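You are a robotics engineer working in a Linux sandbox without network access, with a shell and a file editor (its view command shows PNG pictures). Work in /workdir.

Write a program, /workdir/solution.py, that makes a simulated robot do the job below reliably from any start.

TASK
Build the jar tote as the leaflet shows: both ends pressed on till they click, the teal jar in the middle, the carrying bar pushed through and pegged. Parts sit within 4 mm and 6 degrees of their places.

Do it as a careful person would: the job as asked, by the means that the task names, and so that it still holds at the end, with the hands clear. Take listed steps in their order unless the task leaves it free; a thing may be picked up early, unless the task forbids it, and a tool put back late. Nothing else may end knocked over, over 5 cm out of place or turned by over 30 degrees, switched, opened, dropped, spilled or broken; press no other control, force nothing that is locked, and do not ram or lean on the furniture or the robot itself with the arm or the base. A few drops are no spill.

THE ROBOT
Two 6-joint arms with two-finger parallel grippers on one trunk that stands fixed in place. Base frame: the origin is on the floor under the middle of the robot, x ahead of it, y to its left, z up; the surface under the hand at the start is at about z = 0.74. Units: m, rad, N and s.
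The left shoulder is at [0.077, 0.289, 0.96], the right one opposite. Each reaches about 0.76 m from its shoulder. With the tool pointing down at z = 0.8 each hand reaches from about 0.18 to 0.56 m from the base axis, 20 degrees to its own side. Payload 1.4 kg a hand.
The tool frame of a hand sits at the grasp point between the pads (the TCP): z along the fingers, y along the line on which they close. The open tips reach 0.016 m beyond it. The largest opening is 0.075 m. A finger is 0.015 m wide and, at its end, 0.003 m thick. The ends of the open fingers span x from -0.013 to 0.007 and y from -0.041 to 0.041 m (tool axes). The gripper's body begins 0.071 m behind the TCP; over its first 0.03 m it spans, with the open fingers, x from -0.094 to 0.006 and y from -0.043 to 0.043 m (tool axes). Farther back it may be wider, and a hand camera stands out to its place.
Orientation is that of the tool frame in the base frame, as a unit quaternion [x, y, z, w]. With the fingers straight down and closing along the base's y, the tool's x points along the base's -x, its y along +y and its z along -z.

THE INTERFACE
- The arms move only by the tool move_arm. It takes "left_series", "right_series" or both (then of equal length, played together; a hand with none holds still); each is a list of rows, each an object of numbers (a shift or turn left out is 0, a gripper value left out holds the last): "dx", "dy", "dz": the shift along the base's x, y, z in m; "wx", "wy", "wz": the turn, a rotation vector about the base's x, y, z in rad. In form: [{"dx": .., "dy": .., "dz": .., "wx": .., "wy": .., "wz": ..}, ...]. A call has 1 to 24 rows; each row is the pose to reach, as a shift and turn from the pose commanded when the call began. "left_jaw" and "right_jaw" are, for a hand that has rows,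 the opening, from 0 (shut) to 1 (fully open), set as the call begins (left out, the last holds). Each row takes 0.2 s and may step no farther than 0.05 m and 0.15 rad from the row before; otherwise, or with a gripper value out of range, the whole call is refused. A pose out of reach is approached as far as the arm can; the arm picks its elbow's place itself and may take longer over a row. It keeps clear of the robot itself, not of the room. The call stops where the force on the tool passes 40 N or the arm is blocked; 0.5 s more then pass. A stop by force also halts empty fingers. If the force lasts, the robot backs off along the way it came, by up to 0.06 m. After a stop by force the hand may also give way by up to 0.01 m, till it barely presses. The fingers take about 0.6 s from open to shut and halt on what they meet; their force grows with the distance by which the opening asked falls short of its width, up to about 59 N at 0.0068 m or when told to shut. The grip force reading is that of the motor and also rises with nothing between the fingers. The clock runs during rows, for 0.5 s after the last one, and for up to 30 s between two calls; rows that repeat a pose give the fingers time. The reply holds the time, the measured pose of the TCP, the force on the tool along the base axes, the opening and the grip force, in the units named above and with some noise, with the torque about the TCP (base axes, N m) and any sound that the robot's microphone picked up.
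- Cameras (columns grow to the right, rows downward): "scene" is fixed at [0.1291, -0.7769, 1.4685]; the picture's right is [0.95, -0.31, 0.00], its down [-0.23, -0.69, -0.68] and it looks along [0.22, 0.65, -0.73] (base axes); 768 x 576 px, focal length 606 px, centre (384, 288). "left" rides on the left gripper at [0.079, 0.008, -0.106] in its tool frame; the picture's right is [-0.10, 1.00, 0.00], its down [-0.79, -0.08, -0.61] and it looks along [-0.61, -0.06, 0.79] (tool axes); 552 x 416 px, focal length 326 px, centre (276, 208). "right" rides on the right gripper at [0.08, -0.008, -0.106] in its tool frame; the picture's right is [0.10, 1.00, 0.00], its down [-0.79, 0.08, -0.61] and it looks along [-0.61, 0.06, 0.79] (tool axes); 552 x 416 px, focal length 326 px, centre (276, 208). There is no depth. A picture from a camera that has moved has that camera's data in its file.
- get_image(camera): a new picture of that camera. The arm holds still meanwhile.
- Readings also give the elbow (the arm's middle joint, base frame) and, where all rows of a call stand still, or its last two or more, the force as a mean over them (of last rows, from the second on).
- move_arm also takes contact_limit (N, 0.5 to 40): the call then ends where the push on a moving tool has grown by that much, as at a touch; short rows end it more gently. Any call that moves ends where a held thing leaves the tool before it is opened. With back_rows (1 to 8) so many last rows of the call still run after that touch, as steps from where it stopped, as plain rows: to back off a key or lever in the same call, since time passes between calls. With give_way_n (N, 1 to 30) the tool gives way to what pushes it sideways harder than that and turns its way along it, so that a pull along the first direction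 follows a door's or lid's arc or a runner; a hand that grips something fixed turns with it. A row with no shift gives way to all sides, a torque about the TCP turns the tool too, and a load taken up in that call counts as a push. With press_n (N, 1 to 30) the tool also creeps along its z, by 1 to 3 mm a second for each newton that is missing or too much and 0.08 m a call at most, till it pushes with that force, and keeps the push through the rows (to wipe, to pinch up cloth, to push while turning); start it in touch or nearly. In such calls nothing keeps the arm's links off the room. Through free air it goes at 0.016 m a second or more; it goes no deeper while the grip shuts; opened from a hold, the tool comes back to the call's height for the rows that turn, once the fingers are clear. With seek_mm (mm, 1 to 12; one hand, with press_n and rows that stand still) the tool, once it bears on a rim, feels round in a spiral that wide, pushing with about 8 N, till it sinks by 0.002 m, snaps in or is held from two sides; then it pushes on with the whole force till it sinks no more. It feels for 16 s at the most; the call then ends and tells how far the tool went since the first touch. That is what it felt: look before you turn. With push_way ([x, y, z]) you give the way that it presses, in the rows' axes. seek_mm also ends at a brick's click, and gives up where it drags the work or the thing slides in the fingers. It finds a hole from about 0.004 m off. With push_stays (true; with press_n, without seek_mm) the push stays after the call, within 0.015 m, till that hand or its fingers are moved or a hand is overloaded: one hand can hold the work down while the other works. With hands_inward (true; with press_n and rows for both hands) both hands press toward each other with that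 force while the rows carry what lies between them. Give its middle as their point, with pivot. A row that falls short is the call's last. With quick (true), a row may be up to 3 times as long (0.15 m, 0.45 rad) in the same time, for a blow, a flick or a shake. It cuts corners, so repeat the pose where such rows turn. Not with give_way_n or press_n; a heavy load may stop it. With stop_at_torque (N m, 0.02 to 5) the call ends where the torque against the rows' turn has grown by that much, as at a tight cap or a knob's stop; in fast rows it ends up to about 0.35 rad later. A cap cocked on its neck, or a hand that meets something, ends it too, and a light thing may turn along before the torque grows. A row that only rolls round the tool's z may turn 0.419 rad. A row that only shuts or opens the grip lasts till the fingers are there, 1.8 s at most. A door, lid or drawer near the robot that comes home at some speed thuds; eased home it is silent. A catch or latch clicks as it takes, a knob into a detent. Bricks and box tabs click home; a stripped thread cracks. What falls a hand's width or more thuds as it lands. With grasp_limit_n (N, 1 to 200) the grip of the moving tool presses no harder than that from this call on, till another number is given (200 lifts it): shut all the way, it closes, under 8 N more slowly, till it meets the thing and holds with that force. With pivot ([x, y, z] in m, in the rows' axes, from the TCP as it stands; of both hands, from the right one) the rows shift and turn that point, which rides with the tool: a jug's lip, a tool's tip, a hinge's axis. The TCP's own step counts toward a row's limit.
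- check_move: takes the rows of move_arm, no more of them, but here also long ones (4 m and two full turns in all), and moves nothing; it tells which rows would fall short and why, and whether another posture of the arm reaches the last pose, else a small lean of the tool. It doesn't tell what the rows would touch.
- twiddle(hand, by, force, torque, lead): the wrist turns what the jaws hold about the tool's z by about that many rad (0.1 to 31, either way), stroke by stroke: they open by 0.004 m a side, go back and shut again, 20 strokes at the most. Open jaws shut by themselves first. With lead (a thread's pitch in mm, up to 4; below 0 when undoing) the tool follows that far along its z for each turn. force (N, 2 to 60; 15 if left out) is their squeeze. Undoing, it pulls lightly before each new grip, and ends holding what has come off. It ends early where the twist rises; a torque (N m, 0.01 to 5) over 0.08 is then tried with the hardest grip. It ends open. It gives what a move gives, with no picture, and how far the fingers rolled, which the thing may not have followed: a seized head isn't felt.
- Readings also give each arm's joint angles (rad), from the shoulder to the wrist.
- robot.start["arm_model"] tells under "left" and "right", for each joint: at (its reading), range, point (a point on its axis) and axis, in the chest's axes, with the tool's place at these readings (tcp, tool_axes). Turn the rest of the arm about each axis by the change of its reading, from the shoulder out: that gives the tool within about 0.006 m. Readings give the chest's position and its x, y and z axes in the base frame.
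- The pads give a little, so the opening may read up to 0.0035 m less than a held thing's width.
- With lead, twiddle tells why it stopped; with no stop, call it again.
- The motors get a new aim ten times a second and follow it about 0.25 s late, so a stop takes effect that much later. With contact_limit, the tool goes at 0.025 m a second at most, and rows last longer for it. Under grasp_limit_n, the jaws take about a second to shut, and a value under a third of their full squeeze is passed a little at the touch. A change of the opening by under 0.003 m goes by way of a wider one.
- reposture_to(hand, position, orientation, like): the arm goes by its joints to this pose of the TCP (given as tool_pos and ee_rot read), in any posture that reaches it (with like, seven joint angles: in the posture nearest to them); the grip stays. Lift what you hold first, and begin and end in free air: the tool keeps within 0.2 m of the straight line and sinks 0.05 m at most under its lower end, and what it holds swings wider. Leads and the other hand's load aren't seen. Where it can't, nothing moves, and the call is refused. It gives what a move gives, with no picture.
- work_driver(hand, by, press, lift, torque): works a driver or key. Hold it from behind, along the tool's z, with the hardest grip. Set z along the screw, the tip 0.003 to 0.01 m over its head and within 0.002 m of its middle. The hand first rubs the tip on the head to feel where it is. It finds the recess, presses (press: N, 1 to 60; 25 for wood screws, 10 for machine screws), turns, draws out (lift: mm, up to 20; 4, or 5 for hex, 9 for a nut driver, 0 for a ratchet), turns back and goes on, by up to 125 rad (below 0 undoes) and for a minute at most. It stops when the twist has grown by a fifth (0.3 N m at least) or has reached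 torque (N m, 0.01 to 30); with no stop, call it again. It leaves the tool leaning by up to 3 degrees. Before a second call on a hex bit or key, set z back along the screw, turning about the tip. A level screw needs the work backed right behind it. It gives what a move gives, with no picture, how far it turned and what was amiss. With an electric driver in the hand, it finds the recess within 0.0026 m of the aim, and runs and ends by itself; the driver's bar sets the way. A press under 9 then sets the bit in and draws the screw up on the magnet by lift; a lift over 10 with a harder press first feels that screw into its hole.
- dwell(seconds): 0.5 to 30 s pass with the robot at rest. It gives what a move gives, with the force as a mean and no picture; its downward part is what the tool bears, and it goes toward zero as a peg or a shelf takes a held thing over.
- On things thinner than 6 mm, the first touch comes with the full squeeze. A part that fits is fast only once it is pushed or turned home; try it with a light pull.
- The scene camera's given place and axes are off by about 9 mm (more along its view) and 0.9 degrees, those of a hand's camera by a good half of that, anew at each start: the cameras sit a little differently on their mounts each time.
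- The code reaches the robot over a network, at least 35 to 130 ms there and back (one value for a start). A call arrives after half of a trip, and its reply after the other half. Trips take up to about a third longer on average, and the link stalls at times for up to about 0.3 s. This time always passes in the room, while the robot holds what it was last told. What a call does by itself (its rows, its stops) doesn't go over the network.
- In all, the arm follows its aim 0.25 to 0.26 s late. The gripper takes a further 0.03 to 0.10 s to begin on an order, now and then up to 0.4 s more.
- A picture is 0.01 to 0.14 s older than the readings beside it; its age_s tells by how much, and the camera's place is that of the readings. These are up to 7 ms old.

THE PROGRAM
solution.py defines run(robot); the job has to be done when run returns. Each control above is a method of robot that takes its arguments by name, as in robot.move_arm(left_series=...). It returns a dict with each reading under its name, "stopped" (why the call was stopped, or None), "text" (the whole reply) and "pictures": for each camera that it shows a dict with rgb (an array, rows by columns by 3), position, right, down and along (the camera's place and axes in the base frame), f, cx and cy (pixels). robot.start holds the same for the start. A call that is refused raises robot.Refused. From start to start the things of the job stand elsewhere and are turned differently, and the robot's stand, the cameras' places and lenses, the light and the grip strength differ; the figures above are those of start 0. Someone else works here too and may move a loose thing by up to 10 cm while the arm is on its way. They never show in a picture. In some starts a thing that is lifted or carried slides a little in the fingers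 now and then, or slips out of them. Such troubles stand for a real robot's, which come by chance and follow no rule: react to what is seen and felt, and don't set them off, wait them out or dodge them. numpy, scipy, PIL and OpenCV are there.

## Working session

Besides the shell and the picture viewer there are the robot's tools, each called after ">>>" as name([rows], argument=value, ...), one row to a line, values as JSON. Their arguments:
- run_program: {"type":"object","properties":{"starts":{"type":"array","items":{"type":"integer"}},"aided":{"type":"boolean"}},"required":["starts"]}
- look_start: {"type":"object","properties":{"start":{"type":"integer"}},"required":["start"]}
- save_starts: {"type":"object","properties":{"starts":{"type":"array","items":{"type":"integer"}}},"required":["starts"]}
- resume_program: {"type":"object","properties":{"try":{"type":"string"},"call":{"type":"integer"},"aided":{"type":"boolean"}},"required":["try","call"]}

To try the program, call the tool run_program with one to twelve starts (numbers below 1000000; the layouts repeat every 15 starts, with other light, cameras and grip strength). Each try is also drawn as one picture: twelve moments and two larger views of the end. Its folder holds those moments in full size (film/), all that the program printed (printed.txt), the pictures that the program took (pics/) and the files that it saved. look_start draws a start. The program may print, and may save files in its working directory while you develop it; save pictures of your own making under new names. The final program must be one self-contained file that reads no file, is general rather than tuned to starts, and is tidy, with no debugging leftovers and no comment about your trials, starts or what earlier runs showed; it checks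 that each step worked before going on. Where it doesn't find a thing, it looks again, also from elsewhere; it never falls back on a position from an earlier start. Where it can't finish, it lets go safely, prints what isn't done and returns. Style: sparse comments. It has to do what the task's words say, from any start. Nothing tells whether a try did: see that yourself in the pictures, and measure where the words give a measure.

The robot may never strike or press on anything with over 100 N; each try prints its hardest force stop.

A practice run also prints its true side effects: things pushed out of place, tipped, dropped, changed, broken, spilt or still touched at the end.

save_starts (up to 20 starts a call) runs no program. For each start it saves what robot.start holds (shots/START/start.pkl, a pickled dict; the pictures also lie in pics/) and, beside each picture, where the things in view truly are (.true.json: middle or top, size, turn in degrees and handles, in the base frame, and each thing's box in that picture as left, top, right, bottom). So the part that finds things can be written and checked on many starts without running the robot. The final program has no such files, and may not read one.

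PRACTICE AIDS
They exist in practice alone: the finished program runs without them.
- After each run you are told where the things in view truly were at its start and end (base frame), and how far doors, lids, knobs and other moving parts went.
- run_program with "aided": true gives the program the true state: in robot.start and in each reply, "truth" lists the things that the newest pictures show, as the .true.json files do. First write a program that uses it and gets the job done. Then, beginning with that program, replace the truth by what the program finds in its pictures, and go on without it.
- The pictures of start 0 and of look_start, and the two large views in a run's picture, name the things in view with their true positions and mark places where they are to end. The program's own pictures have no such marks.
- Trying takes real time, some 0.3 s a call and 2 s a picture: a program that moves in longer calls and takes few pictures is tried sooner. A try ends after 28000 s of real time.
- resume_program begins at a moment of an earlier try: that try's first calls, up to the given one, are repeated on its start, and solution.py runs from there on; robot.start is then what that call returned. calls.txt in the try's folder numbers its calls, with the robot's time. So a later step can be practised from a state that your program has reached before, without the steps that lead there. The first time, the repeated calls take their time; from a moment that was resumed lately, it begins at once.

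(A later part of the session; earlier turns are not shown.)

```bash
cd /workdir; cat runs/022_start0/printed.txt | cut -c1-220 | head -230
```

```text
[306 t583 c1] plan bar 1.778 right [30.  0.  2.] [ 0.  0. -1.] tip 0
[309 t593 c2] look right flo+0.63/0.6/269 bar+*1.03/0.9/181
[309 t593 c2] confirm [ 0.7 -0.2 -0.4 -0.1  0.  -0.1]
[311 t595 c3] look right flo+0.56/0.4/276 bar+*1.01/0.9/178
[311 t595 c3] confirm [ 0.1 -0.5 -0.3  0.   0.1 -0.2]
[315 t601 c3] at grasp [-0.8 -0.  -1.  -0.1 -0.1 -0. ]
[316 t603 c3] width 0.015
[318 t605 c3] look right flo+0.63/0.5/259 bar+*1.03/0.7/126
[318 t605 c3] confirm [ 0.2  0.  -0.6 -0.   0.3  0.1]
[318 t605 c3] hold [-1.   0.  -1.7 -0.   0.3  0.1]
[321 t613 c4] look right flo?* bar+*0.98/0.6/126 end?* end?*
[321 t613 c4]    hover [[0.8, 1.5, -1.4]] tilt [0.4 0.3 0.2] sd 2.05 [np.float64(-0.1), np.float64(-0.0)] F [ 0.1 -0.4  1.2]
[323 t614 c4] look right flo?* bar+*0.98/0.6/126 end?* end?*
[323 t614 c4] watch 96 [0.55 0.62 0.66 0.66]
[326 t622 c5] look left flo+*0.96/0.7/18 bar+*0.74/0.5/21 end+*0.98/0.9/144 end?*
[326 t622 c5]    view [[-1.0, -2.2, -0.8]] tilt [-0.6  0.8 -0.2] sd 0.51 [np.float64(-0.0), np.float64(-0.1)] F [ 1.5 -0.8 -0.4]
[326 t622 c5]    high [[-1.0, -2.2, -0.8]] tilt [-0.6  0.8 -0.2] sd 0.51 [np.float64(-0.0), np.float64(-0.1)] F [ 1.5 -0.8 -0.4]
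[327 t624 c5]    near [[-0.2, 2.0, -2.4]] tilt [0.5 0.2 0.2] sd 0.56 [np.float64(-0.0), np.float64(-0.1)] F [-0.1 -0.4 -0.2]
[329 t627 c5]    near [[2.3, 3.0, -2.3]] tilt [ 1.1 -0.4 -0.1] sd 0.74 [np.float64(-0.0), np.float64(-0.1)] F [-0.5 -1.2  0.3]
[331 t630 c5]    near [[-1.3, 2.1, -1.6]] tilt [0.3 0.  0. ] sd 0.83 [np.float64(-0.0), np.float64(-0.1)] F [ 1.7 -0.9  0.2]
[333 t633 c5]    near [[-0.0, 1.7, 0.6]] tilt [ 0.2 -0.   0. ] sd 0.90 [np.float64(-0.0), np.float64(-0.1)] F [ 0.6 -0.9 -1.5]
[335 t636 c5]    near [[0.1, -0.6, 2.0]] tilt [-0.3  0.1  0. ] sd 0.95 [np.float64(-0.0), np.float64(-0.1)] F [ 2.9 -1.1  0. ]
[337 t638 c5]    near [[-0.5, 2.8, 0.5]] tilt [-0.  -0.1  0. ] sd 1.00 [np.float64(-0.0), np.float64(-0.1)] F [ 3.2 -1.7  0.2]
[338 t640 c5]    in [[0.8, 0.8, 0.9]] tilt [-0.1  0.1  0. ] sd 1.05 [np.float64(-0.0), np.float64(-0.1)] F [ 2.5 -0.8  0.6]
[339 t640 c5] look left flo+*1.01/0.7/14 bar+*0.75/0.3/20 end+*0.95/0.9/136 end?*
[339 t640 c5]    seen [[0.4, -0.8, 0.0]] tilt [-0.3  0.1 -0.1] sd 0.52 [np.float64(1.4), np.float64(-0.1)] F [ 2.5 -0.8  0.6]
[340 t644 c5]    in [[0.0, 1.1, 0.5]] tilt [ 0.  -0.  -0.1] sd 1.02 [np.float64(1.4), np.float64(-0.1)] F [ 0.4 -0.8 -1. ]
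[341 t644 c5] look left flo+*0.97/0.7/17 bar+*0.93/0.8/50 end+*0.97/0.9/111 end?*
[341 t644 c5]    seen [[-0.6, 1.3, 0.5]] tilt [-0.   0.   0.2] sd 0.47 [np.float64(0.0), np.float64(-0.1)] F [ 0.4 -0.8 -1. ]
[342 t648 c5]    in [[0.5, -0.9, 0.8]] tilt [ 0.3 -0.3 -0.1] sd 1.29 [np.float64(0.0), np.float64(-0.1)] F [-1.9 -0.6 -0.9]
[343 t648 c5] look left flo+*0.79/0.7/16 bar+*0.95/0.9/36 end+*0.93/0.9/130 end?*
[343 t648 c5]    seen [[0.3, -0.8, 0.8]] tilt [ 0.1 -0.3 -0.1] sd 0.83 [np.float64(3.2), np.float64(-0.1)] F [-1.9 -0.6 -0.9]
[347 t653 c6] look right flo+*0.64/0.4/138 bar+*0.97/0.7/143 end+*0.95/1.0/158 end?*
[348 t653 c6] look left flo+*0.80/0.7/16 bar+*0.97/0.8/39 end+*0.96/0.9/131 end?*
[348 t653 c6]    left [[-115.0, -0.4, -1.1]] tilt [0.6 0.1 0.1] sd 1.01 [np.float64(-0.6), np.float64(-0.1)] F [-1.   0.2 -1.5]
[348 t653 c6] == checkpoint 9
[348 t653 c6] plan bar 0.7923 left [-75.   0.   2.] [ 0.5   0.   -0.87] tip 0
[353 t667 c6] look left flo+0.82/0.5/404 bar+*0.87/0.7/147
[353 t667 c6] confirm [-1.  -0.6  0.2 -0.1  0.1 -0. ]
[355 t670 c7] look left flo+0.80/0.5/509 bar+*0.90/0.8/185
[355 t670 c7] confirm [-0.1 -1.1 -0.8 -0.  -0.   0.1]
[359 t676 c7] at grasp [-0.  -0.6  5.8 -0.4 -0.7  0. ]
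[360 t678 c7] width 0.0149
[361 t678 c7] look left flo+0.78/0.5/424 bar+*0.86/0.8/168
[361 t678 c7] confirm [-0.1  0.2  0.4 -0.   0.2 -0.2]
[361 t678 c7] hold [ 4.   0.2  5.1 -0.   0.9 -0.2]
[362 t678 c7] look left flo+*0.76/0.3/314 bar+*0.85/0.8/168 end+*0.91/0.6/93 end?*
[362 t678 c7]    hover [[-1.5, -0.8, -0.5]] tilt [-0.1  0.1 -0.1] sd 0.31 [np.float64(-0.7), np.float64(-0.1)] F [ 1.2 -0.6 -0.5]
[364 t681 c8] look left flo+*0.77/0.5/197 bar+*0.93/0.7/102 end+*0.83/0.6/45 end+*0.87/0.7/127
[364 t681 c8]    high [[0.6, 2.2, -0.3]] tilt [ 0.1 -0.1  0.3] sd 0.31 [np.float64(-0.8), np.float64(-1.0)] F [ 3.  -2.8  0.6]
[365 t684 c8]    near [[2.4, 3.2, 0.1]] tilt [ 0.5 -0.1 -0. ] sd 0.54 [np.float64(-0.8), np.float64(-1.0)] F [ 3.  -2.3 -0.3]
[367 t687 c8]    near [[2.0, 1.5, 0.9]] tilt [ 0.1 -0.3 -0.1] sd 0.73 [np.float64(-0.8), np.float64(-1.0)] F [ 2.2 -2.4  0.7]
[369 t690 c8]    near [[1.7, 1.0, 1.1]] tilt [ 0.1 -0.   0.3] sd 0.83 [np.float64(-0.8), np.float64(-1.0)] F [ 2.1 -1.4 -0.6]
[371 t693 c8]    near [[1.1, 2.7, 1.0]] tilt [ 0.  -0.1  0.2] sd 0.92 [np.float64(-0.8), np.float64(-1.0)] F [ 2.8 -1.7 -0.2]
[373 t696 c8]    near [[2.1, 3.5, 1.1]] tilt [ 0.3 -0.1  0.2] sd 0.97 [np.float64(-0.8), np.float64(-1.0)] F [ 3.5 -4.   0.7]
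[375 t699 c8]    near [[0.9, 2.2, 1.0]] tilt [ 0.3 -0.2  0.2] sd 1.00 [np.float64(-0.8), np.float64(-1.0)] F [ 4.1 -2.6  1. ]
[377 t708 c8]    in [[-1.1, 0.1, -1.0]] tilt [ 0.2 -0.   0. ] sd 1.02 [np.float64(-0.8), np.float64(-1.0)] F [-1.4 -0.4  1.6]
[378 t708 c8] look left flo+*0.83/0.7/59 bar+*0.88/0.7/56 end+*0.89/0.6/37 end+*0.85/0.9/187
[378 t708 c8]    seen [[-0.9, -0.6, -0.5]] tilt [ 0.1 -0.   0.1] sd 0.33 [np.float64(-1.8), np.float64(-1.4)] F [-1.4 -0.4  1.6]
[381 t720 c8]    in [[-0.6, 1.1, 0.5]] tilt [-0.1  0.  -0. ] sd 0.79 [np.float64(-1.8), np.float64(-1.4)] F [ 3.7 -2.1 -0.8]
[382 t720 c9]    wide bar 0.77 149 -> 0.87 153 [-0.3 -2.4 -0.3  1.3 -0.2  0. ]
[382 t720 c9] look left flo+*0.96/0.9/69 bar+*0.87/0.8/153 end+*0.94/0.8/14 end+*0.90/0.9/207
[382 t720 c9]    seen [[1.2, 0.3, 1.0]] tilt [-0.1 -1.4  0. ] sd 0.41 [np.float64(-3.7), np.float64(-1.1)] F [ 3.7 -2.1 -0.8]
[386 t726 c9] look left flo+*0.84/0.9/179 bar+*0.91/0.8/101 end+*0.93/0.6/102 end+*0.87/0.9/119
[386 t726 c9]    left [[1.1, -0.3, 2.5]] tilt [-0.2 -2.4 -0.2] sd 1.50 [np.float64(-0.6), np.float64(-2.1)] F [-0.3 -1.  -1.1]
[386 t726 c9] == checkpoint 10
[386 t726 c10] plan peg 0.4453 right [ 0.  0. 45.] [ 0.64  0.   -0.77] tip 0
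[391 t738 c10] look right blo+0.81/0.5/134 peg+*0.91/0.8/83 peg+0.91/0.6/38
[391 t738 c10] confirm [ 0.1 -0.3 -0.9  0.1  0.1  0. ]
[393 t741 c10] look right blo+0.82/0.4/131 peg+*0.92/0.7/84 peg+0.91/0.6/24
[393 t741 c10] confirm [ 0.   0.2 -0.6 -0.   0.   0. ]
[397 t748 c10] at grasp [ 1.7 -3.5  1.5 -0.6 -0.3  0. ]
[398 t750 c10] width 0.0127
[400 t753 c10] look right blo+0.88/0.6/151 peg+*0.80/0.7/72 peg+0.88/0.5/34
[400 t753 c10] confirm [ 0.1 -0.2 -1.5  0.2  1.  -0.2]
[400 t753 c10] hold [ 2.3 -0.2 -1.4  0.2  1.2 -0.2]
[403 t763 c11] look right flo+1.00/0.9/68 bar?* peg+*0.96/0.7/74
[403 t763 c11]    hover [[3.8, 2.0, -3.1]] tilt [ 0.2 -0.1  0. ] sd 1.16  F [ 1.5 -0.2  1.4]
[405 t765 c11] look right flo+1.02/0.9/87 bar?* peg+*0.95/0.7/73
[405 t765 c12] watch 71 [0.49 0.5  0.51 0.56]
[408 t771 c12] look left flo+0.86/0.7/371 bar+*0.70/0.7/66 peg+*0.97/0.8/32
[408 t771 c12]    view [[2.1, 0.4, 3.3]] tilt [ 0.3 -0.8 -0.3] sd 0.36  F [3.4 1.9 0.4]
[408 t771 c12]    high [[2.1, 0.4, 3.3]] tilt [ 0.3 -0.8 -0.3] sd 0.36  F [3.4 1.9 0.4]
[409 t773 c12]    near [[0.2, 1.1, -3.1]] tilt [ 0.3 -0.  -0. ] sd 0.67  F [-0.9 -2.3  2.9]
[411 t776 c12]    near [[1.3, 0.8, -1.5]] tilt [ 0.3 -0.1  0.2] sd 0.86  F [ 0.2 -0.5  1.2]
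[413 t780 c12]    near [[0.4, -0.1, 3.3]] tilt [-0.2 -0.1 -0.1] sd 0.99  F [4.  2.3 0.9]
[414 t780 c12] look left flo+0.86/0.7/345 bar+*0.69/0.7/67 peg+*0.94/0.8/39
[414 t780 c12]    seen [[1.6, -0.9, 4.7]] tilt [-0.3 -0.2 -0.1] sd 0.59  F [4.  2.3 0.9]
[416 t783 c12]    near [[0.9, 0.2, -1.6]] tilt [-0.  -0.1 -0. ] sd 0.73  F [2.7 1.3 1.2]
[417 t783 c13] look left flo+0.87/0.7/348 bar+*0.68/0.7/63 peg+*0.90/0.9/29
[417 t783 c13]    seen [[1.3, 0.3, -1.6]] tilt [-0.  -0.1 -0. ] sd 0.59  F [2.7 1.3 1.2]
[418 t785 c13]    in [[1.6, -1.3, 6.5]] tilt [-0.6 -0.5  0.1] sd 0.69  F [ 0.3 -0.4  4.2]
[419 t785 c13] look left flo+0.87/0.7/351 bar+*0.72/0.6/64 peg+*0.95/0.9/28
[419 t785 c13]    seen [[2.3, -1.2, 6.8]] tilt [-0.7 -0.6  0.1] sd 0.63  F [ 0.3 -0.4  4.2]
[421 t788 c13] look right flo+1.00/0.9/109 bar+*0.66/0.9/14 peg+*0.96/0.7/70
[422 t788 c13] look left flo+0.88/0.8/363 bar+*0.74/0.6/66 peg+*0.99/0.8/30
[422 t788 c14] watch 55 [0.44 0.46 0.46 0.46]
[425 t796 c14] look left flo+0.93/0.9/227 bar+*0.62/0.7/92 peg+*0.85/0.9/103
[425 t796 c14]    view [[1.6, -0.2, -3.4]] tilt [ 0.7 -0.  -0.1] sd 0.29  F [-3.8 -3.2 -0.7]
[425 t796 c14]    high [[1.6, -0.2, -3.4]] tilt [ 0.7 -0.  -0.1] sd 0.29  F [-3.8 -3.2 -0.7]
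[426 t799 c14]    near [[0.5, -0.7, 1.4]] tilt [-0.5 -0.1 -0.2] sd 0.70  F [3.9 4.2 0.6]
[428 t802 c14]    near [[0.2, -0.1, 1.6]] tilt [-0.1 -0.2 -0.2] sd 0.84  F [2.9 2.4 1.4]
[429 t802 c15] look left flo+0.94/0.9/231 bar+*0.60/0.7/87 peg+*0.87/0.9/98
[429 t802 c15]    seen [[0.6, 0.1, 1.6]] tilt [-0.  -0.3 -0.2] sd 0.45  F [2.9 2.4 1.4]
[430 t804 c15]    in [[2.9, -2.2, 6.2]] tilt [-0.3 -0.5 -0.5] sd 0.58  F [1.7 0.9 6.1]
[431 t804 c15] look left flo+0.93/0.9/230 bar+*0.61/0.6/84 peg+*0.90/0.8/90
[431 t804 c15]    seen [[2.7, -1.7, 6.8]] tilt [-0.4 -0.6 -0.5] sd 0.53  F [1.7 0.9 6.1]
[433 t807 c15] look right flo+1.03/1.0/98 bar?* peg+*0.91/0.7/75
[434 t807 c15] look left flo+0.93/0.9/211 bar+*0.64/0.7/91 peg+*0.82/0.9/109
[434 t807 c15]    high [[-0.5, -2.3, 1.4]] tilt [-0.   0.  -0.6] sd 0.53  F [-2.7 -2.2 -1.3]
[435 t809 c15]    near [[-0.5, 0.2, 3.3]] tilt [-0.2 -0.2 -0.5] sd 0.77  F [2.4 2.2 0.8]
[436 t809 c16] look left flo+0.92/0.8/228 bar+*0.67/0.7/90 peg+*0.89/0.9/98
[436 t809 c16]    seen [[0.0, 0.5, 3.5]] tilt [-0.4 -0.2 -0.6] sd 0.53  F [2.4 2.2 0.8]
[437 t812 c16]    in [[5.0, -0.8, 6.2]] tilt [-0.1 -1.2 -0.6] sd 0.72  F [2.  0.6 5.6]
[438 t812 c16] look left flo+0.92/0.8/224 bar+*0.62/0.8/81 peg+*0.88/0.9/89
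[438 t812 c16]    seen [[6.1, -0.1, 7.0]] tilt [-0.4 -1.3 -0.6] sd 0.58  F [2.  0.6 5.6]
[440 t815 c16] look right flo+1.03/1.0/106 bar?* peg+*0.85/0.7/67
[441 t815 c16] look left flo+0.92/0.9/226 bar+*0.90/0.8/86 peg+*0.86/0.9/101
[441 t815 c17] watch 59 [0.33 0.34 0.34 0.39]
[446 t832 c18] look left flo+0.91/0.8/432 bar+*0.96/0.9/78 peg+*0.84/0.7/58
[446 t832 c18]    view [[1.4, -3.0, -5.1]] tilt [-0.   0.6 -0.9] sd 0.22  F [-0.7 -0.4 -0.5]
[446 t832 c18]    high [[1.4, -3.0, -5.1]] tilt [-0.   0.6 -0.9] sd 0.22  F [-0.7 -0.4 -0.5]
[447 t835 c18]    near [[-0.2, 1.4, 0.9]] tilt [ 0.  -0.2 -0.9] sd 0.70  F [0.3 1.4 0.3]
[449 t838 c18]    near [[0.2, -0.1, 1.6]] tilt [ 0.1  0.2 -0.7] sd 0.84  F [4.4 2.5 1.3]
[450 t838 c18] look left flo+0.89/0.8/483 bar+*0.96/0.8/55 peg+*0.86/0.7/61
[450 t838 c18]    seen [[1.0, -0.1, 1.1]] tilt [-0.1  0.1 -0.6] sd 0.33  F [4.4 2.5 1.3]
[452 t842 c18]    near [[-0.2, 0.5, 1.6]] tilt [-0.  -0.  -0.7] sd 0.66  F [1.8 2.9 0.4]
[453 t842 c18] look left flo+0.88/0.8/506 bar+*0.97/0.8/50 peg+*0.86/0.7/53
[453 t842 c18]    seen [[0.4, 0.6, 1.9]] tilt [-0.1 -0.2 -0.7] sd 0.33  F [1.8 2.9 0.4]
[454 t844 c18]    in [[0.9, -1.3, 4.1]] tilt [-0.2 -0.1 -0.9] sd 0.46  F [0.7 0.1 6.4]
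[455 t844 c19] look left flo+0.89/0.8/451 bar+*0.98/0.9/64 peg+*0.83/0.6/50
[455 t844 c19]    seen [[0.3, -0.8, 4.1]] tilt [-0.2 -0.1 -0.6] sd 0.38  F [0.7 0.1 6.4]
[456 t847 c19]    in [[2.4, -0.5, 18.4]] tilt [-0.3 -1.6 -1. ] sd 0.68  F [ 0.7 -2.3  8.9]
[457 t847 c19] look left flo+0.88/0.8/462 bar+*0.99/0.9/56 peg+*0.82/0.7/50
[457 t847 c19]    seen [[-0.2, -1.0, 19.0]] tilt [-0.2 -1.6 -1. ] sd 0.42  F [ 0.7 -2.3  8.9]
[459 t850 c19] look right flo+1.02/0.9/105 bar+*1.04/0.8/14 peg+*0.95/0.6/71
[460 t850 c19] look left flo+0.91/0.8/452 bar+*0.93/0.9/62 peg+*0.84/0.7/58
[460 t850 c19]    high [[1.0, -1.3, -4.2]] tilt [ 0.6  0.3 -0.6] sd 0.33  F [-3.3 -3.4 -1.7]
[461 t853 c19]    near [[-0.2, -0.3, 0.8]] tilt [ 0.1  0.1 -0.6] sd 0.60  F [4.1 2.4 0.2]
[462 t853 c19] look left flo+0.90/0.8/482 bar+*0.92/0.9/58 peg+*0.85/0.7/59
[462 t853 c19]    seen [[0.1, -0.6, 0.1]] tilt [ 0.3  0.1 -0.5] sd 0.38  F [4.1 2.4 0.2]
[463 t856 c19]    in [[0.4, -0.0, 2.3]] tilt [-0.5 -0.1 -0.7] sd 0.65  F [2.4 1.8 3.6]
[464 t856 c20] look left flo+0.90/0.8/487 bar+*0.96/0.9/59 peg+*0.90/0.7/45
[464 t856 c20]    seen [[-0.6, -0.0, 2.8]] tilt [-1.  -0.1 -0.7] sd 0.43  F [2.4 1.8 3.6]
[465 t859 c20]    in [[0.1, 1.3, -1.2]] tilt [ 0.4  0.1 -0.9] sd 0.66  F [0.7 0.  4. ]
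[466 t859 c20] look left flo+0.91/0.8/420 bar+*1.01/0.9/45 peg+*0.85/0.6/21
[466 t859 c20]    seen [[-1.0, -0.8, -1.2]] tilt [-0.2  0.1 -1.2] sd 0.56  F [0.7 0.  4. ]
[470 t864 c20] look right flo+0.99/0.9/101 bar?* peg+*1.01/0.8/43
[471 t864 c20] look left flo+0.88/0.7/473 bar+*0.99/0.9/71 peg+*0.94/0.9/48
[471 t864 c20]    left [[-2.4, -1.1, -0.4]] tilt [-0.6  2.2 -1.3] sd 0.58  F [-3.2 -2.5  0.1]
[471 t864 c20] == checkpoint 11
[471 t864 c21] plan peg inf left [ 0.  0. 45.] [0.77 0.   0.64] tip 0
[471 t864 c21] TROUBLE Trouble('no hand can bring the peg')
```

```bash
cd /workdir; wc -l src/*.py; cat src/a_math.py src/b_chain.py src/c_shapes.py
```

```text
  112 src/a_math.py
   84 src/b_chain.py
  221 src/c_shapes.py
  288 src/d_view.py
  290 src/e_arm.py
  295 src/f_world.py
  138 src/g_find.py
  177 src/h_grasp.py
  273 src/i_skill.py
   55 src/j_job.py
 1933 total
"""Builds the jar tote: ends, slats, jars, carrying bar and pegs, each steered by the cameras."""
import functools
import itertools
from collections import namedtuple

import cv2
import numpy as np
from scipy.sparse.csgraph import dijkstra
from scipy.spatial import ConvexHull, KDTree
from scipy.spatial.distance import cdist
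from scipy.spatial.transform import Rotation

MM = 0.001
DEG = np.pi / 180
TABLE = 0.74
HANDS = ("left", "right")
EX, EY, EZ = np.eye(3)


# ---------------------------------------------------------------- poses

def unit(v):
    v = np.asarray(v, float)
    return v / np.maximum(np.linalg.norm(v, axis=-1, keepdims=True), 1e-12)


def skew(v):
    return np.array([[0, -v[2], v[1]], [v[2], 0, -v[0]], [-v[1], v[0], 0]])


def rot(w):
    angle = float(np.sqrt(np.dot(w, w)))
    if angle < 1e-9:
        return np.eye(3) + skew(w)
    k = skew(w) / angle
    return np.eye(3) + np.sin(angle) * k + (1 - np.cos(angle)) * k @ k


def rotvec(R):
    v = 0.5 * np.array([R[2, 1] - R[1, 2], R[0, 2] - R[2, 0], R[1, 0] - R[0, 1]])
    sine, cosine = np.sqrt(v @ v), 0.5 * (R[0, 0] + R[1, 1] + R[2, 2] - 1)
    if cosine < -0.95:
        return Rotation.from_matrix(R).as_rotvec()
    return v if sine < 1e-9 else v * np.arctan2(sine, cosine) / sine


def pose(p=(0, 0, 0), R=None):
    T = np.eye(4)
    T[:3, 3] = p
    if R is not None:
        T[:3, :3] = R
    return T


def flat(x, y, z, yaw):
    return pose((x, y, z), rot(EZ * yaw))


def inv(T):
    return pose(-T[:3, :3].T @ T[:3, 3], T[:3, :3].T)


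def carry(T, points):
    return np.asarray(points) @ T[:3, :3].T + T[:3, 3]


def screw(twist):
    return pose(twist[:3] + skew(twist[3:]) @ twist[:3] / 2, rot(twist[3:]))


def unscrew(T):
    w = rotvec(T[:3, :3])
    return np.concatenate([np.linalg.solve(np.eye(3) + skew(w) / 2, T[:3, 3]), w])


def shifted(T, by):
    return pose(T[:3, 3] + by, T[:3, :3])


def turned(T, w, about=None):
    about = T[:3, 3] if about is None else about
    R = rot(w)
    return pose(about + R @ (T[:3, 3] - about), R @ T[:3, :3])


def gap(A, B):
    """Shift and turn from pose A to pose B, along the axes of their common frame."""
    return np.concatenate([B[:3, 3] - A[:3, 3], rotvec(B[:3, :3] @ A[:3, :3].T)])


def stepped(T, step):
    return pose(T[:3, 3] + step[:3], rot(step[3:]) @ T[:3, :3])


def adjoint(T):
    A = np.zeros((6, 6))
    A[:3, :3] = A[3:, 3:] = T[:3, :3]
    A[:3, 3:] = skew(T[:3, 3]) @ T[:3, :3]
    return A


def yaw_of(v):
    return np.arctan2(v[1], v[0])


def wrap(angle, period=2 * np.pi):
    return (angle + period / 2) % period - period / 2


def norm(v):
    return np.linalg.norm(v, axis=-1)

# ---------------------------------------------------------------- kinematics

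JOINTS = [0, 1, 3, 4, 5, 6]
HOME = np.array([0, 0, 1, 1, 1, 0]) * np.pi / 2
AXES = np.array([EZ, EY, EY, EY, EX, EZ])


def swing(axis, point, angles):
    k = skew(axis)
    angles = np.asarray(angles)[..., None, None]
    T = np.zeros(angles.shape[:-2] + (4, 4))
    T[..., :3, :3] = np.eye(3) + np.sin(angles) * k + (1 - np.cos(angles)) * (k @ k)
    T[..., :3, 3] = point - T[..., :3, :3] @ point
    T[..., 3, 3] = 1
    return T


class Chain:
    """One arm's joints, counted from the posture with the upper arm up and the tool down."""

    def __init__(self, start, hand):
        model = start["arm_model"][hand]
        chest = pose(start["chest position"], np.transpose(start["chest axes"]))
        at = np.array(model["at"])[JOINTS]
        self.first = chest @ pose(model["tcp"], Rotation.from_matrix(np.transpose(model["tool_axes"])).as_matrix())
        moved, points, sense = np.eye(4), [], []
        for i, j in enumerate(JOINTS):
            axis, point = chest[:3, :3] @ unit(model["axis"][j]), carry(chest, model["point"][j])
            points.append(carry(moved, point))
            sense.append(np.sign(moved[:3, :3] @ axis @ AXES[i]))
            moved = moved @ swing(axis, point, HOME[i] - at[i])
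        self.points = np.array(points)
        self.points[:, 1] = points[0][1]
        self.points[4:] = (points[5][0], points[0][1], points[4][2])
        self.home = pose((moved @ self.first)[:3, 3], np.diag([-1.0, 1.0, -1.0]))
        self.wrist = carry(inv(self.home), self.points[4])
        ends = (np.array(model["range"])[JOINTS].T - HOME) * sense
        self.low, self.high = ends.min(0), ends.max(0)

    def links(self, q):
        frames = [swing(AXES[0], self.points[0], q[..., 0])]
        for i in range(1, 6):
            frames.append(frames[-1] @ swing(AXES[i], self.points[i], q[..., i]))
        return np.stack(frames, -3)

    def tool(self, q):
        return self.links(q)[..., 5, :, :] @ self.home

    def twists(self, q):
        """Each joint's motion as shift and turn about the base origin, one column a joint."""
        frames = self.links(q)
        axes = np.einsum("...jab,jb->...ja", frames[..., :3, :3], AXES)
        points = np.einsum("...jab,jb->...ja", frames[..., :3, :3], self.points) + frames[..., :3, 3]
        return np.concatenate([np.cross(points, axes), axes], -1).swapaxes(-1, -2)

    def weight(self, q, load=0.0):
        """Gravity torque on each joint."""
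        frames, twists, p = self.links(q), self.twists(q), self.points
        lumps = [(1, 1.2, (p[1] + p[2]) / 2), (2, 1.0, (p[2] + p[3]) / 2), (3, 0.45, p[4] + 0.04 * EX),
                 (4, 0.4, p[4] - 0.035 * EZ), (5, 0.6, p[4] - 0.076 * EZ), (5, load, self.home[:3, 3])]
        torque = np.zeros(q.shape)
        for link, mass, point in lumps:
            at = frames[..., link, :3, :3] @ point + frames[..., link, :3, 3]
            rise = twists[..., 2, :] + twists[..., 3, :] * at[..., 1:2] - twists[..., 4, :] * at[..., :1]
            torque[..., :link + 1] -= 9.81 * mass * rise[..., :link + 1]
        return torque

    def solve(self, T):
        """Joint angles for tool poses, NaN where the arm is too short."""
        planar = (self.points - self.points[0]) @ np.array([1, 0, 1j])
        upper, fore, hand = np.diff(planar[1:5])
        wrist = T[..., :3, :3] @ self.wrist + T[..., :3, 3] - self.points[0]
        turn = np.arctan2(wrist[..., 1], wrist[..., 0])
        R = swing(EZ, np.zeros(3), -turn)[..., :3, :3] @ T[..., :3, :3] @ self.home[:3, :3].T
        pitch = np.arctan2(R[..., 0, 2], R[..., 2, 2])
        span = norm(wrist[..., :2]) + 1j * wrist[..., 2] - planar[1] - hand * np.exp(-1j * pitch)
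        cosine = (abs(span) ** 2 - abs(upper) ** 2 - abs(fore) ** 2) / (2 * abs(upper * fore))
        bend = np.arccos(np.clip(cosine, -1, 1))
        elbow = bend + np.angle(fore / upper)
        shoulder = np.angle((upper + fore * np.exp(-1j * elbow)) / span)
        q = np.stack([turn, shoulder, elbow, wrap(pitch - shoulder - elbow), -np.arcsin(np.clip(R[..., 1, 2], -1, 1)),
                      np.arctan2(R[..., 1, 0], R[..., 1, 1])], -1)
        return np.where((abs(cosine) < 1)[..., None], q, np.nan)

# ---------------------------------------------------------------- shapes, drawn in millimetres

GREEN, DARK, LIGHT, WHITE, GREY, TEAL, BLACK, OTHER = range(8)


def circle(radius, z, x=0.0, y=0.0, sides=24):
    a = np.arange(sides) * 2 * np.pi / sides
    return np.c_[x + radius * np.cos(a), y + radius * np.sin(a), np.full(sides, z)]


def oblong(x0, x1, y0, y1, z):
    return [(x0, y0, z), (x1, y0, z), (x1, y1, z), (x0, y1, z)]


def mirrored(half):
    return half + [(-y, z) for y, z in half[::-1]]


class Shape:
    """Edges to match in pictures, and convex lumps that hide things and stand in the way."""

    def __init__(self):
        self.edges, self.lumps = [], []

    def loft(self, rings, paint, solid=True, bevel=0):
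        """A skin over rings that run anticlockwise round its axis; clockwise ones make a hole."""
        rings = np.array(rings, float) * MM
        ahead = np.roll(rings, -1, 1)
        sides = unit(np.cross((ahead - rings)[:-1] + (ahead - rings)[1:], np.diff(rings, axis=0)))
        cap = np.broadcast_to(unit(rings[-1].mean(0) - rings[0].mean(0)), rings[:1].shape)
        faces = np.concatenate([-cap, sides, cap])
        for a, b, left, right in ((rings, ahead, faces[:-1], faces[1:]),
                                  (rings[:-1], rings[1:], np.roll(sides, 1, 1), sides)):
            for row in np.concatenate([a, b, left, right], -1).reshape(-1, 12):
                self.edges.append(np.r_[row, paint, bevel * MM])
        if solid:
            step = 2 if rings.shape[1] > 12 else 1
            self.lumps += [(np.r_[a[::step], b[::step]], paint) for a, b in zip(rings, rings[1:])]
        return self

    def box(self, x0, x1, y0, y1, z0, z1, paint, bevel=0):
        return self.loft([oblong(x0, x1, y0, y1, z) for z in (z0, z1)], paint, bevel=bevel)

    def lathe(self, profile, paint, x=0.0, y=0.0, sides=24):
        return self.loft([circle(r, z, x, y, sides) for r, z in profile], paint)

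    def bore(self, radius, z0, z1, paint, x=0.0, y=0.0):
        return self.loft([circle(radius, z, x, y)[::-1] for z in (z0, z1)], paint, solid=False)

    def plate(self, outline, half, paint, solid=True):
        return self.loft([[(x, y, z) for y, z in outline] for x in (-half, half)], paint, solid)

    def join(self, other, shift):
        self.edges += [row + np.r_[shift, shift, np.zeros(8)] for row in other.edges]
        self.lumps += [(points + shift, paint) for points, paint in other.lumps]
        return self

    def done(self, spacing=0.005):
        edges = np.array(self.edges)
        pieces = np.ceil(norm(edges[:, 3:6] - edges[:, :3]) / 0.012).astype(int)
        self.group = np.repeat(np.arange(len(edges)), pieces)
        edges = edges[self.group]
        self.step = (edges[:, 3:6] - edges[:, :3]) / pieces[self.group, None]
        self.start = edges[:, :3] + self.step * np.concatenate([np.arange(n) for n in pieces])[:, None]
        self.left, self.right, self.paint = edges[:, 6:9], edges[:, 9:12], edges[:, 12].astype(int)
        self.sharp, self.bevel = (self.left * self.right).sum(1) < 0.6, edges[:, 13]
        hulls = [ConvexHull(points) for points, _ in self.lumps]
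        planes = [np.unique(np.round(hull.equations, 6), axis=0) for hull in hulls]
        most = max(map(len, planes))
        self.planes = np.array([np.r_[p, np.repeat(p[:1], most - len(p), 0)] for p in planes])
        self.corners = np.unique(np.concatenate([points for points, _ in self.lumps]), axis=0)
        self.low, self.high = self.corners.min(0), self.corners.max(0)
        self.middle, self.radius = (self.low + self.high) / 2, norm(self.high - self.low) / 2
        self.bounds = np.c_[np.r_[np.eye(3), -np.eye(3)], np.r_[-self.high, self.low]][None]
        self.sprinkle(hulls, spacing)
        return self

    def sprinkle(self, hulls, spacing):
        rng, dots = np.random.default_rng(0), []
        for hull, (_, paint) in zip(hulls, self.lumps):
            corners = hull.points[hull.simplices]
            area = norm(np.cross(corners[:, 1] - corners[:, 0], corners[:, 2] - corners[:, 0]))
            face = rng.choice(len(area), int(hull.area / spacing ** 2) + 1, p=area / area.sum())
            points = np.einsum("nc,ncd->nd", rng.dirichlet([1, 1, 1], len(face)), corners[face])
            dots.append(np.c_[points, hull.equations[face, :3], np.full(len(face), paint)])
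        dots = rng.permutation(np.concatenate(dots))
        dots = dots[self.distance(dots[:, :3] + 0.2 * MM * dots[:, 3:6]) > 0]
        self.dots, self.normals, self.dot_paint = dots[:, :3], dots[:, 3:6], dots[:, 6].astype(int)
        cloud = np.r_[self.corners, self.dots]
        self.tree, self.spacing = KDTree(cloud), spacing
        chosen, apart = [], norm(cloud - self.middle)
        for _ in range(48):
            chosen.append(cloud[apart.argmax()])
            apart = np.minimum(apart, norm(cloud - chosen[-1]))
        self.probes = np.array(chosen)

    def distance(self, points):
        planes = self.planes.reshape(-1, 4)
        return (points @ planes[:, :3].T + planes[:, 3]).reshape(-1, *self.planes.shape[:2]).max(2).min(1)

    def apart(self, points):
        """The distance, truer off edges and corners than the planes alone give it."""
        planes = self.distance(points)
        rounded = np.sqrt(np.maximum(self.tree.query(points)[0] ** 2 - 2 * self.spacing ** 2, 0))
        return np.where(planes > 0, np.maximum(planes, rounded), planes)

    def hides(self, eye, points, grow):
        hidden = np.ones(len(points), bool)
        for planes in (self.bounds, self.planes):
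            outside = planes[..., :3] @ eye + planes[..., 3] - grow
            rate = ((points[hidden] - eye) @ planes.reshape(-1, 4)[:, :3].T).reshape(-1, *outside.shape) + 1e-12
            t = -outside / rate
            hidden[hidden] = (np.where(rate < 0, t, 0).max(2) < np.where(rate > 0, t, 1).min(2)).any(1)
            if not hidden.any():
                break
        return hidden


class Cluster:
    """Shapes, each at its place, that are matched in pictures as one."""

    def __init__(self, members):
        self.members = [(shape, inv(T)) for shape, T in members]
        for name in ("start", "dots", "probes"):
            setattr(self, name, np.concatenate([carry(T, getattr(shape, name)) for shape, T in members]))
        for name in ("step", "left", "right", "normals"):
            setattr(self, name, np.concatenate([getattr(shape, name) @ T[:3, :3].T for shape, T in members]))
        for name in ("paint", "sharp", "bevel", "dot_paint"):
            setattr(self, name, np.concatenate([getattr(shape, name) for shape, _ in members]))
        self.group = np.concatenate([shape.group + 600 * i for i, (shape, _) in enumerate(members)])
        mixed = np.random.default_rng(0).permutation(len(self.dots))[:4000]
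        self.dots, self.normals, self.dot_paint = self.dots[mixed], self.normals[mixed], self.dot_paint[mixed]
        self.middle = (self.probes.min(0) + self.probes.max(0)) / 2
        self.radius = norm(self.probes - self.middle).max() + 0.005

    def hides(self, eye, points, grow):
        hidden = np.zeros(len(points), bool)
        for shape, back in self.members:
            if not hidden.all():
                hidden[~hidden] = shape.hides(carry(back, eye), carry(back, points[~hidden]), grow)
        return hidden


G = dict(f_x=130, f_y=55, f_b=1.4, s_b=0.5, b_b=0.7, pb_b=0.7, b_h=7.85, b_l=147, f_t=12, i_x=101, i_y=33, i_z=17.5, w_r=26.4, w_x=68, p_x=115, p_y=20, p_r=2.9, p_z=22,
         e_w=39.45, e_sz=67.5, e_hw=21.9, e_nz=124.5, e_cz=163, e_cw=14.2, e_h=8.9, e_hz=146.1, e_pi=46.7, e_pz=71.8, e_pc=1.3, e_pcz=2.5, e_s0=14, e_t=7.9,
         s_x=105.9, s_t=2.95, s_y=5.9, b_x=133.5, b_r=3.5, b_z=7.65, j_l=21.35, j_lz=49, j_sz=40, j_n=20.6, j_nz=48.5, j_b=5.3, j_bz=4.1,
         g_r=2.7, g_z=22, g_z2=27.5, g_z3=34, g_z4=40, g_w=5, g_c=2.7, g_cz=2.7, g_t=1, g_tz=2, st_a=35, st_g=8.8, st_w=12, st_b=7.5, pb_y=27, pb_r=4.3)


SEATS = {"end": np.array([(-35, 0, 7.5), (35, 0, 7.5)]) * MM, "peg": np.array([(0, -27, 6), (0, 27, 6)]) * MM}


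def make_shapes(G=G):
    g = type("g", (), G)
    floor = Shape().box(-g.f_x, g.f_x, -g.f_y, g.f_y, 0, g.f_t, DARK, g.f_b).box(-g.i_x, g.i_x, -g.i_y, g.i_y, g.f_t, g.i_z, LIGHT)
    for x in (-g.w_x, 0, g.w_x):
        floor.bore(g.w_r, g.f_t, g.i_z, LIGHT, x)
    for x, y in itertools.product((-g.p_x, g.p_x), (-g.p_y, g.p_y)):
        floor.lathe([(g.p_r, g.f_t), (g.p_r, g.p_z), (1, 23)], LIGHT, x, y, 12)

    post = [(55, 0), (55, g.e_pz), (g.e_pi + g.e_pc, g.e_pz), (g.e_pi, g.e_pz - g.e_pcz), (g.e_pi, g.e_s0)]
    body, head = [(g.e_w, g.e_s0), (g.e_w, g.e_sz), (g.e_hw, g.e_nz)], [(g.e_hw, g.e_cz), (g.e_cw, 171)]
    under, over = g.e_hz - g.e_h, g.e_hz + g.e_h
    end = Shape().plate(mirrored(post + body + head), g.e_t, WHITE, solid=False)
    end.plate(mirrored([(-g.e_h, under), (-g.e_h, over)]), g.e_t, WHITE, solid=False)
    cheek = [(g.e_h, under), (g.e_hw, under), (g.e_hw, over), (g.e_h, over)]
    for outline in (mirrored([(55, 0), (55, g.e_s0)]), mirrored(body), mirrored([(g.e_hw, g.e_nz), (g.e_hw, under)]),
                    mirrored([(g.e_hw, over)] + head), post, cheek, np.multiply(post, (-1, 1)), np.multiply(cheek, (-1, 1))):
        end.lumps += Shape().plate(outline, g.e_t, WHITE).lumps

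    slat = Shape().box(-g.s_x, g.s_x, -g.s_y, g.s_y, 0, 28, GREY, g.s_b)
    slat.box(-127, -g.s_x, -g.s_t, g.s_t, 0, 28, LIGHT).box(g.s_x, 127, -g.s_t, g.s_t, 0, 28, LIGHT)
    bar = Shape().box(-g.b_l, g.b_l, -g.b_h, g.b_h, -g.b_h, g.b_h, DARK, g.b_b).bore(g.b_r, -g.b_z, g.b_z, DARK, -g.b_x).bore(g.b_r, -g.b_z, g.b_z, DARK, g.b_x)
    peg = Shape().lathe([(g.g_r - g.g_t, 0), (g.g_r, g.g_tz), (g.g_r, g.g_z)], DARK, sides=16)
    peg.lathe([(7, g.g_z), (7, g.g_z2), (g.g_w, g.g_z3), (7, g.g_z4), (7, 53 - g.g_cz), (7 - g.g_c, 53)], DARK, sides=16)
    stand = Shape().box(-65, 65, -65, 65, 0, g.st_b, LIGHT)
    for x in (-g.st_a - g.st_g - g.st_w, -g.st_a + g.st_g, g.st_a - g.st_g - g.st_w, g.st_a + g.st_g):
        stand.box(x, x + g.st_w, -65, 65, g.st_b, 36, LIGHT)
    block = Shape().box(-22.5, 22.5, -50, 50, 0, 28, LIGHT, g.pb_b)
    block.bore(g.pb_r, 6, 28, LIGHT, y=-g.pb_y).bore(g.pb_r, 6, 28, LIGHT, y=g.pb_y)
    shapes = dict(floor=floor, end=end, slat=slat, bar=bar, peg=peg, stand=stand, block=block)
    shapes["full stand"] = Shape().join(stand, np.zeros(3)).join(end, SEATS["end"][0]).join(end, SEATS["end"][1])
    for kind, paint in (("jar", WHITE), ("teal jar", TEAL)):
        shapes[kind] = Shape().lathe([(25 - g.j_b, 0), (25, g.j_bz), (25, g.j_sz), (g.j_n, g.j_nz)], paint, sides=32)
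        shapes[kind].lathe([(g.j_l, g.j_lz), (g.j_l, 60)], GREY, sides=32)
    return {kind: shape.done(0.002 if kind == "peg" else 0.005) for kind, shape in shapes.items()}


SHAPES = make_shapes()

# A finger's cross sections: back and front in the tool's x, inner and outer face, height along the tool's z.
FINGER = np.array([(-66, 7.4, 3.5, 22.8, -48), (-27.9, 7.2, 0.7, 7.5, -10.8), (-5.5, 7.1, 0.1, 2.8, 16)])
PALM = Shape().box(-95, 7, -64, 64, -92, -48, BLACK).done(0.03)


def fingers(opening):
    """Both fingers at an opening in millimetres."""
    half, shape = opening / 2, Shape()
    shape.loft([oblong(x0, x1, half + y0, half + y1, z) for x0, x1, y0, y1, z in FINGER], BLACK)
    shape.loft([oblong(x0, x1, -half - y1, -half - y0, z) for x0, x1, y0, y1, z in FINGER], BLACK)
    return shape.done(0.008)


@functools.lru_cache(maxsize=64)
def hand_balls(opening):
    """Balls, as centre and radius in the tool's frame, that fill a hand; the fingers' come last."""
    half = opening / 2
    balls = [(85, 0, -118, 22)] + [(x, 0, -126, 11) for x in (55, 35, 15, -5)]
    balls += [(-44, 0, z, 31) for z in (-105, -135, -165)] + [(-80, 0, -100, 19)]
    balls += [(x, y, -72, 19) for x in (-78, -44, -10) for y in (-32, 0, 32)]
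    balls += [(x, y, -55, 11) for x in np.linspace(-86, -2, 5) for y in (-half - 17, half + 17)]
    for z, count in ((13.5, 2), (5, 3), (-4, 3), (-14, 3), (-26, 3), (-40, 3)):
        back, front, inner, outer = (np.interp(z, FINGER[:, 4], column) for column in FINGER.T[:4])
        radius = max(2.5, (outer - inner) / 2)
        for x, side in itertools.product(np.linspace(back + radius, front - radius, count), (-1, 1)):
            balls.append((x, side * (half + outer - radius), z, radius))
    return np.array(balls) * MM


FINGER_BALLS = 34
```

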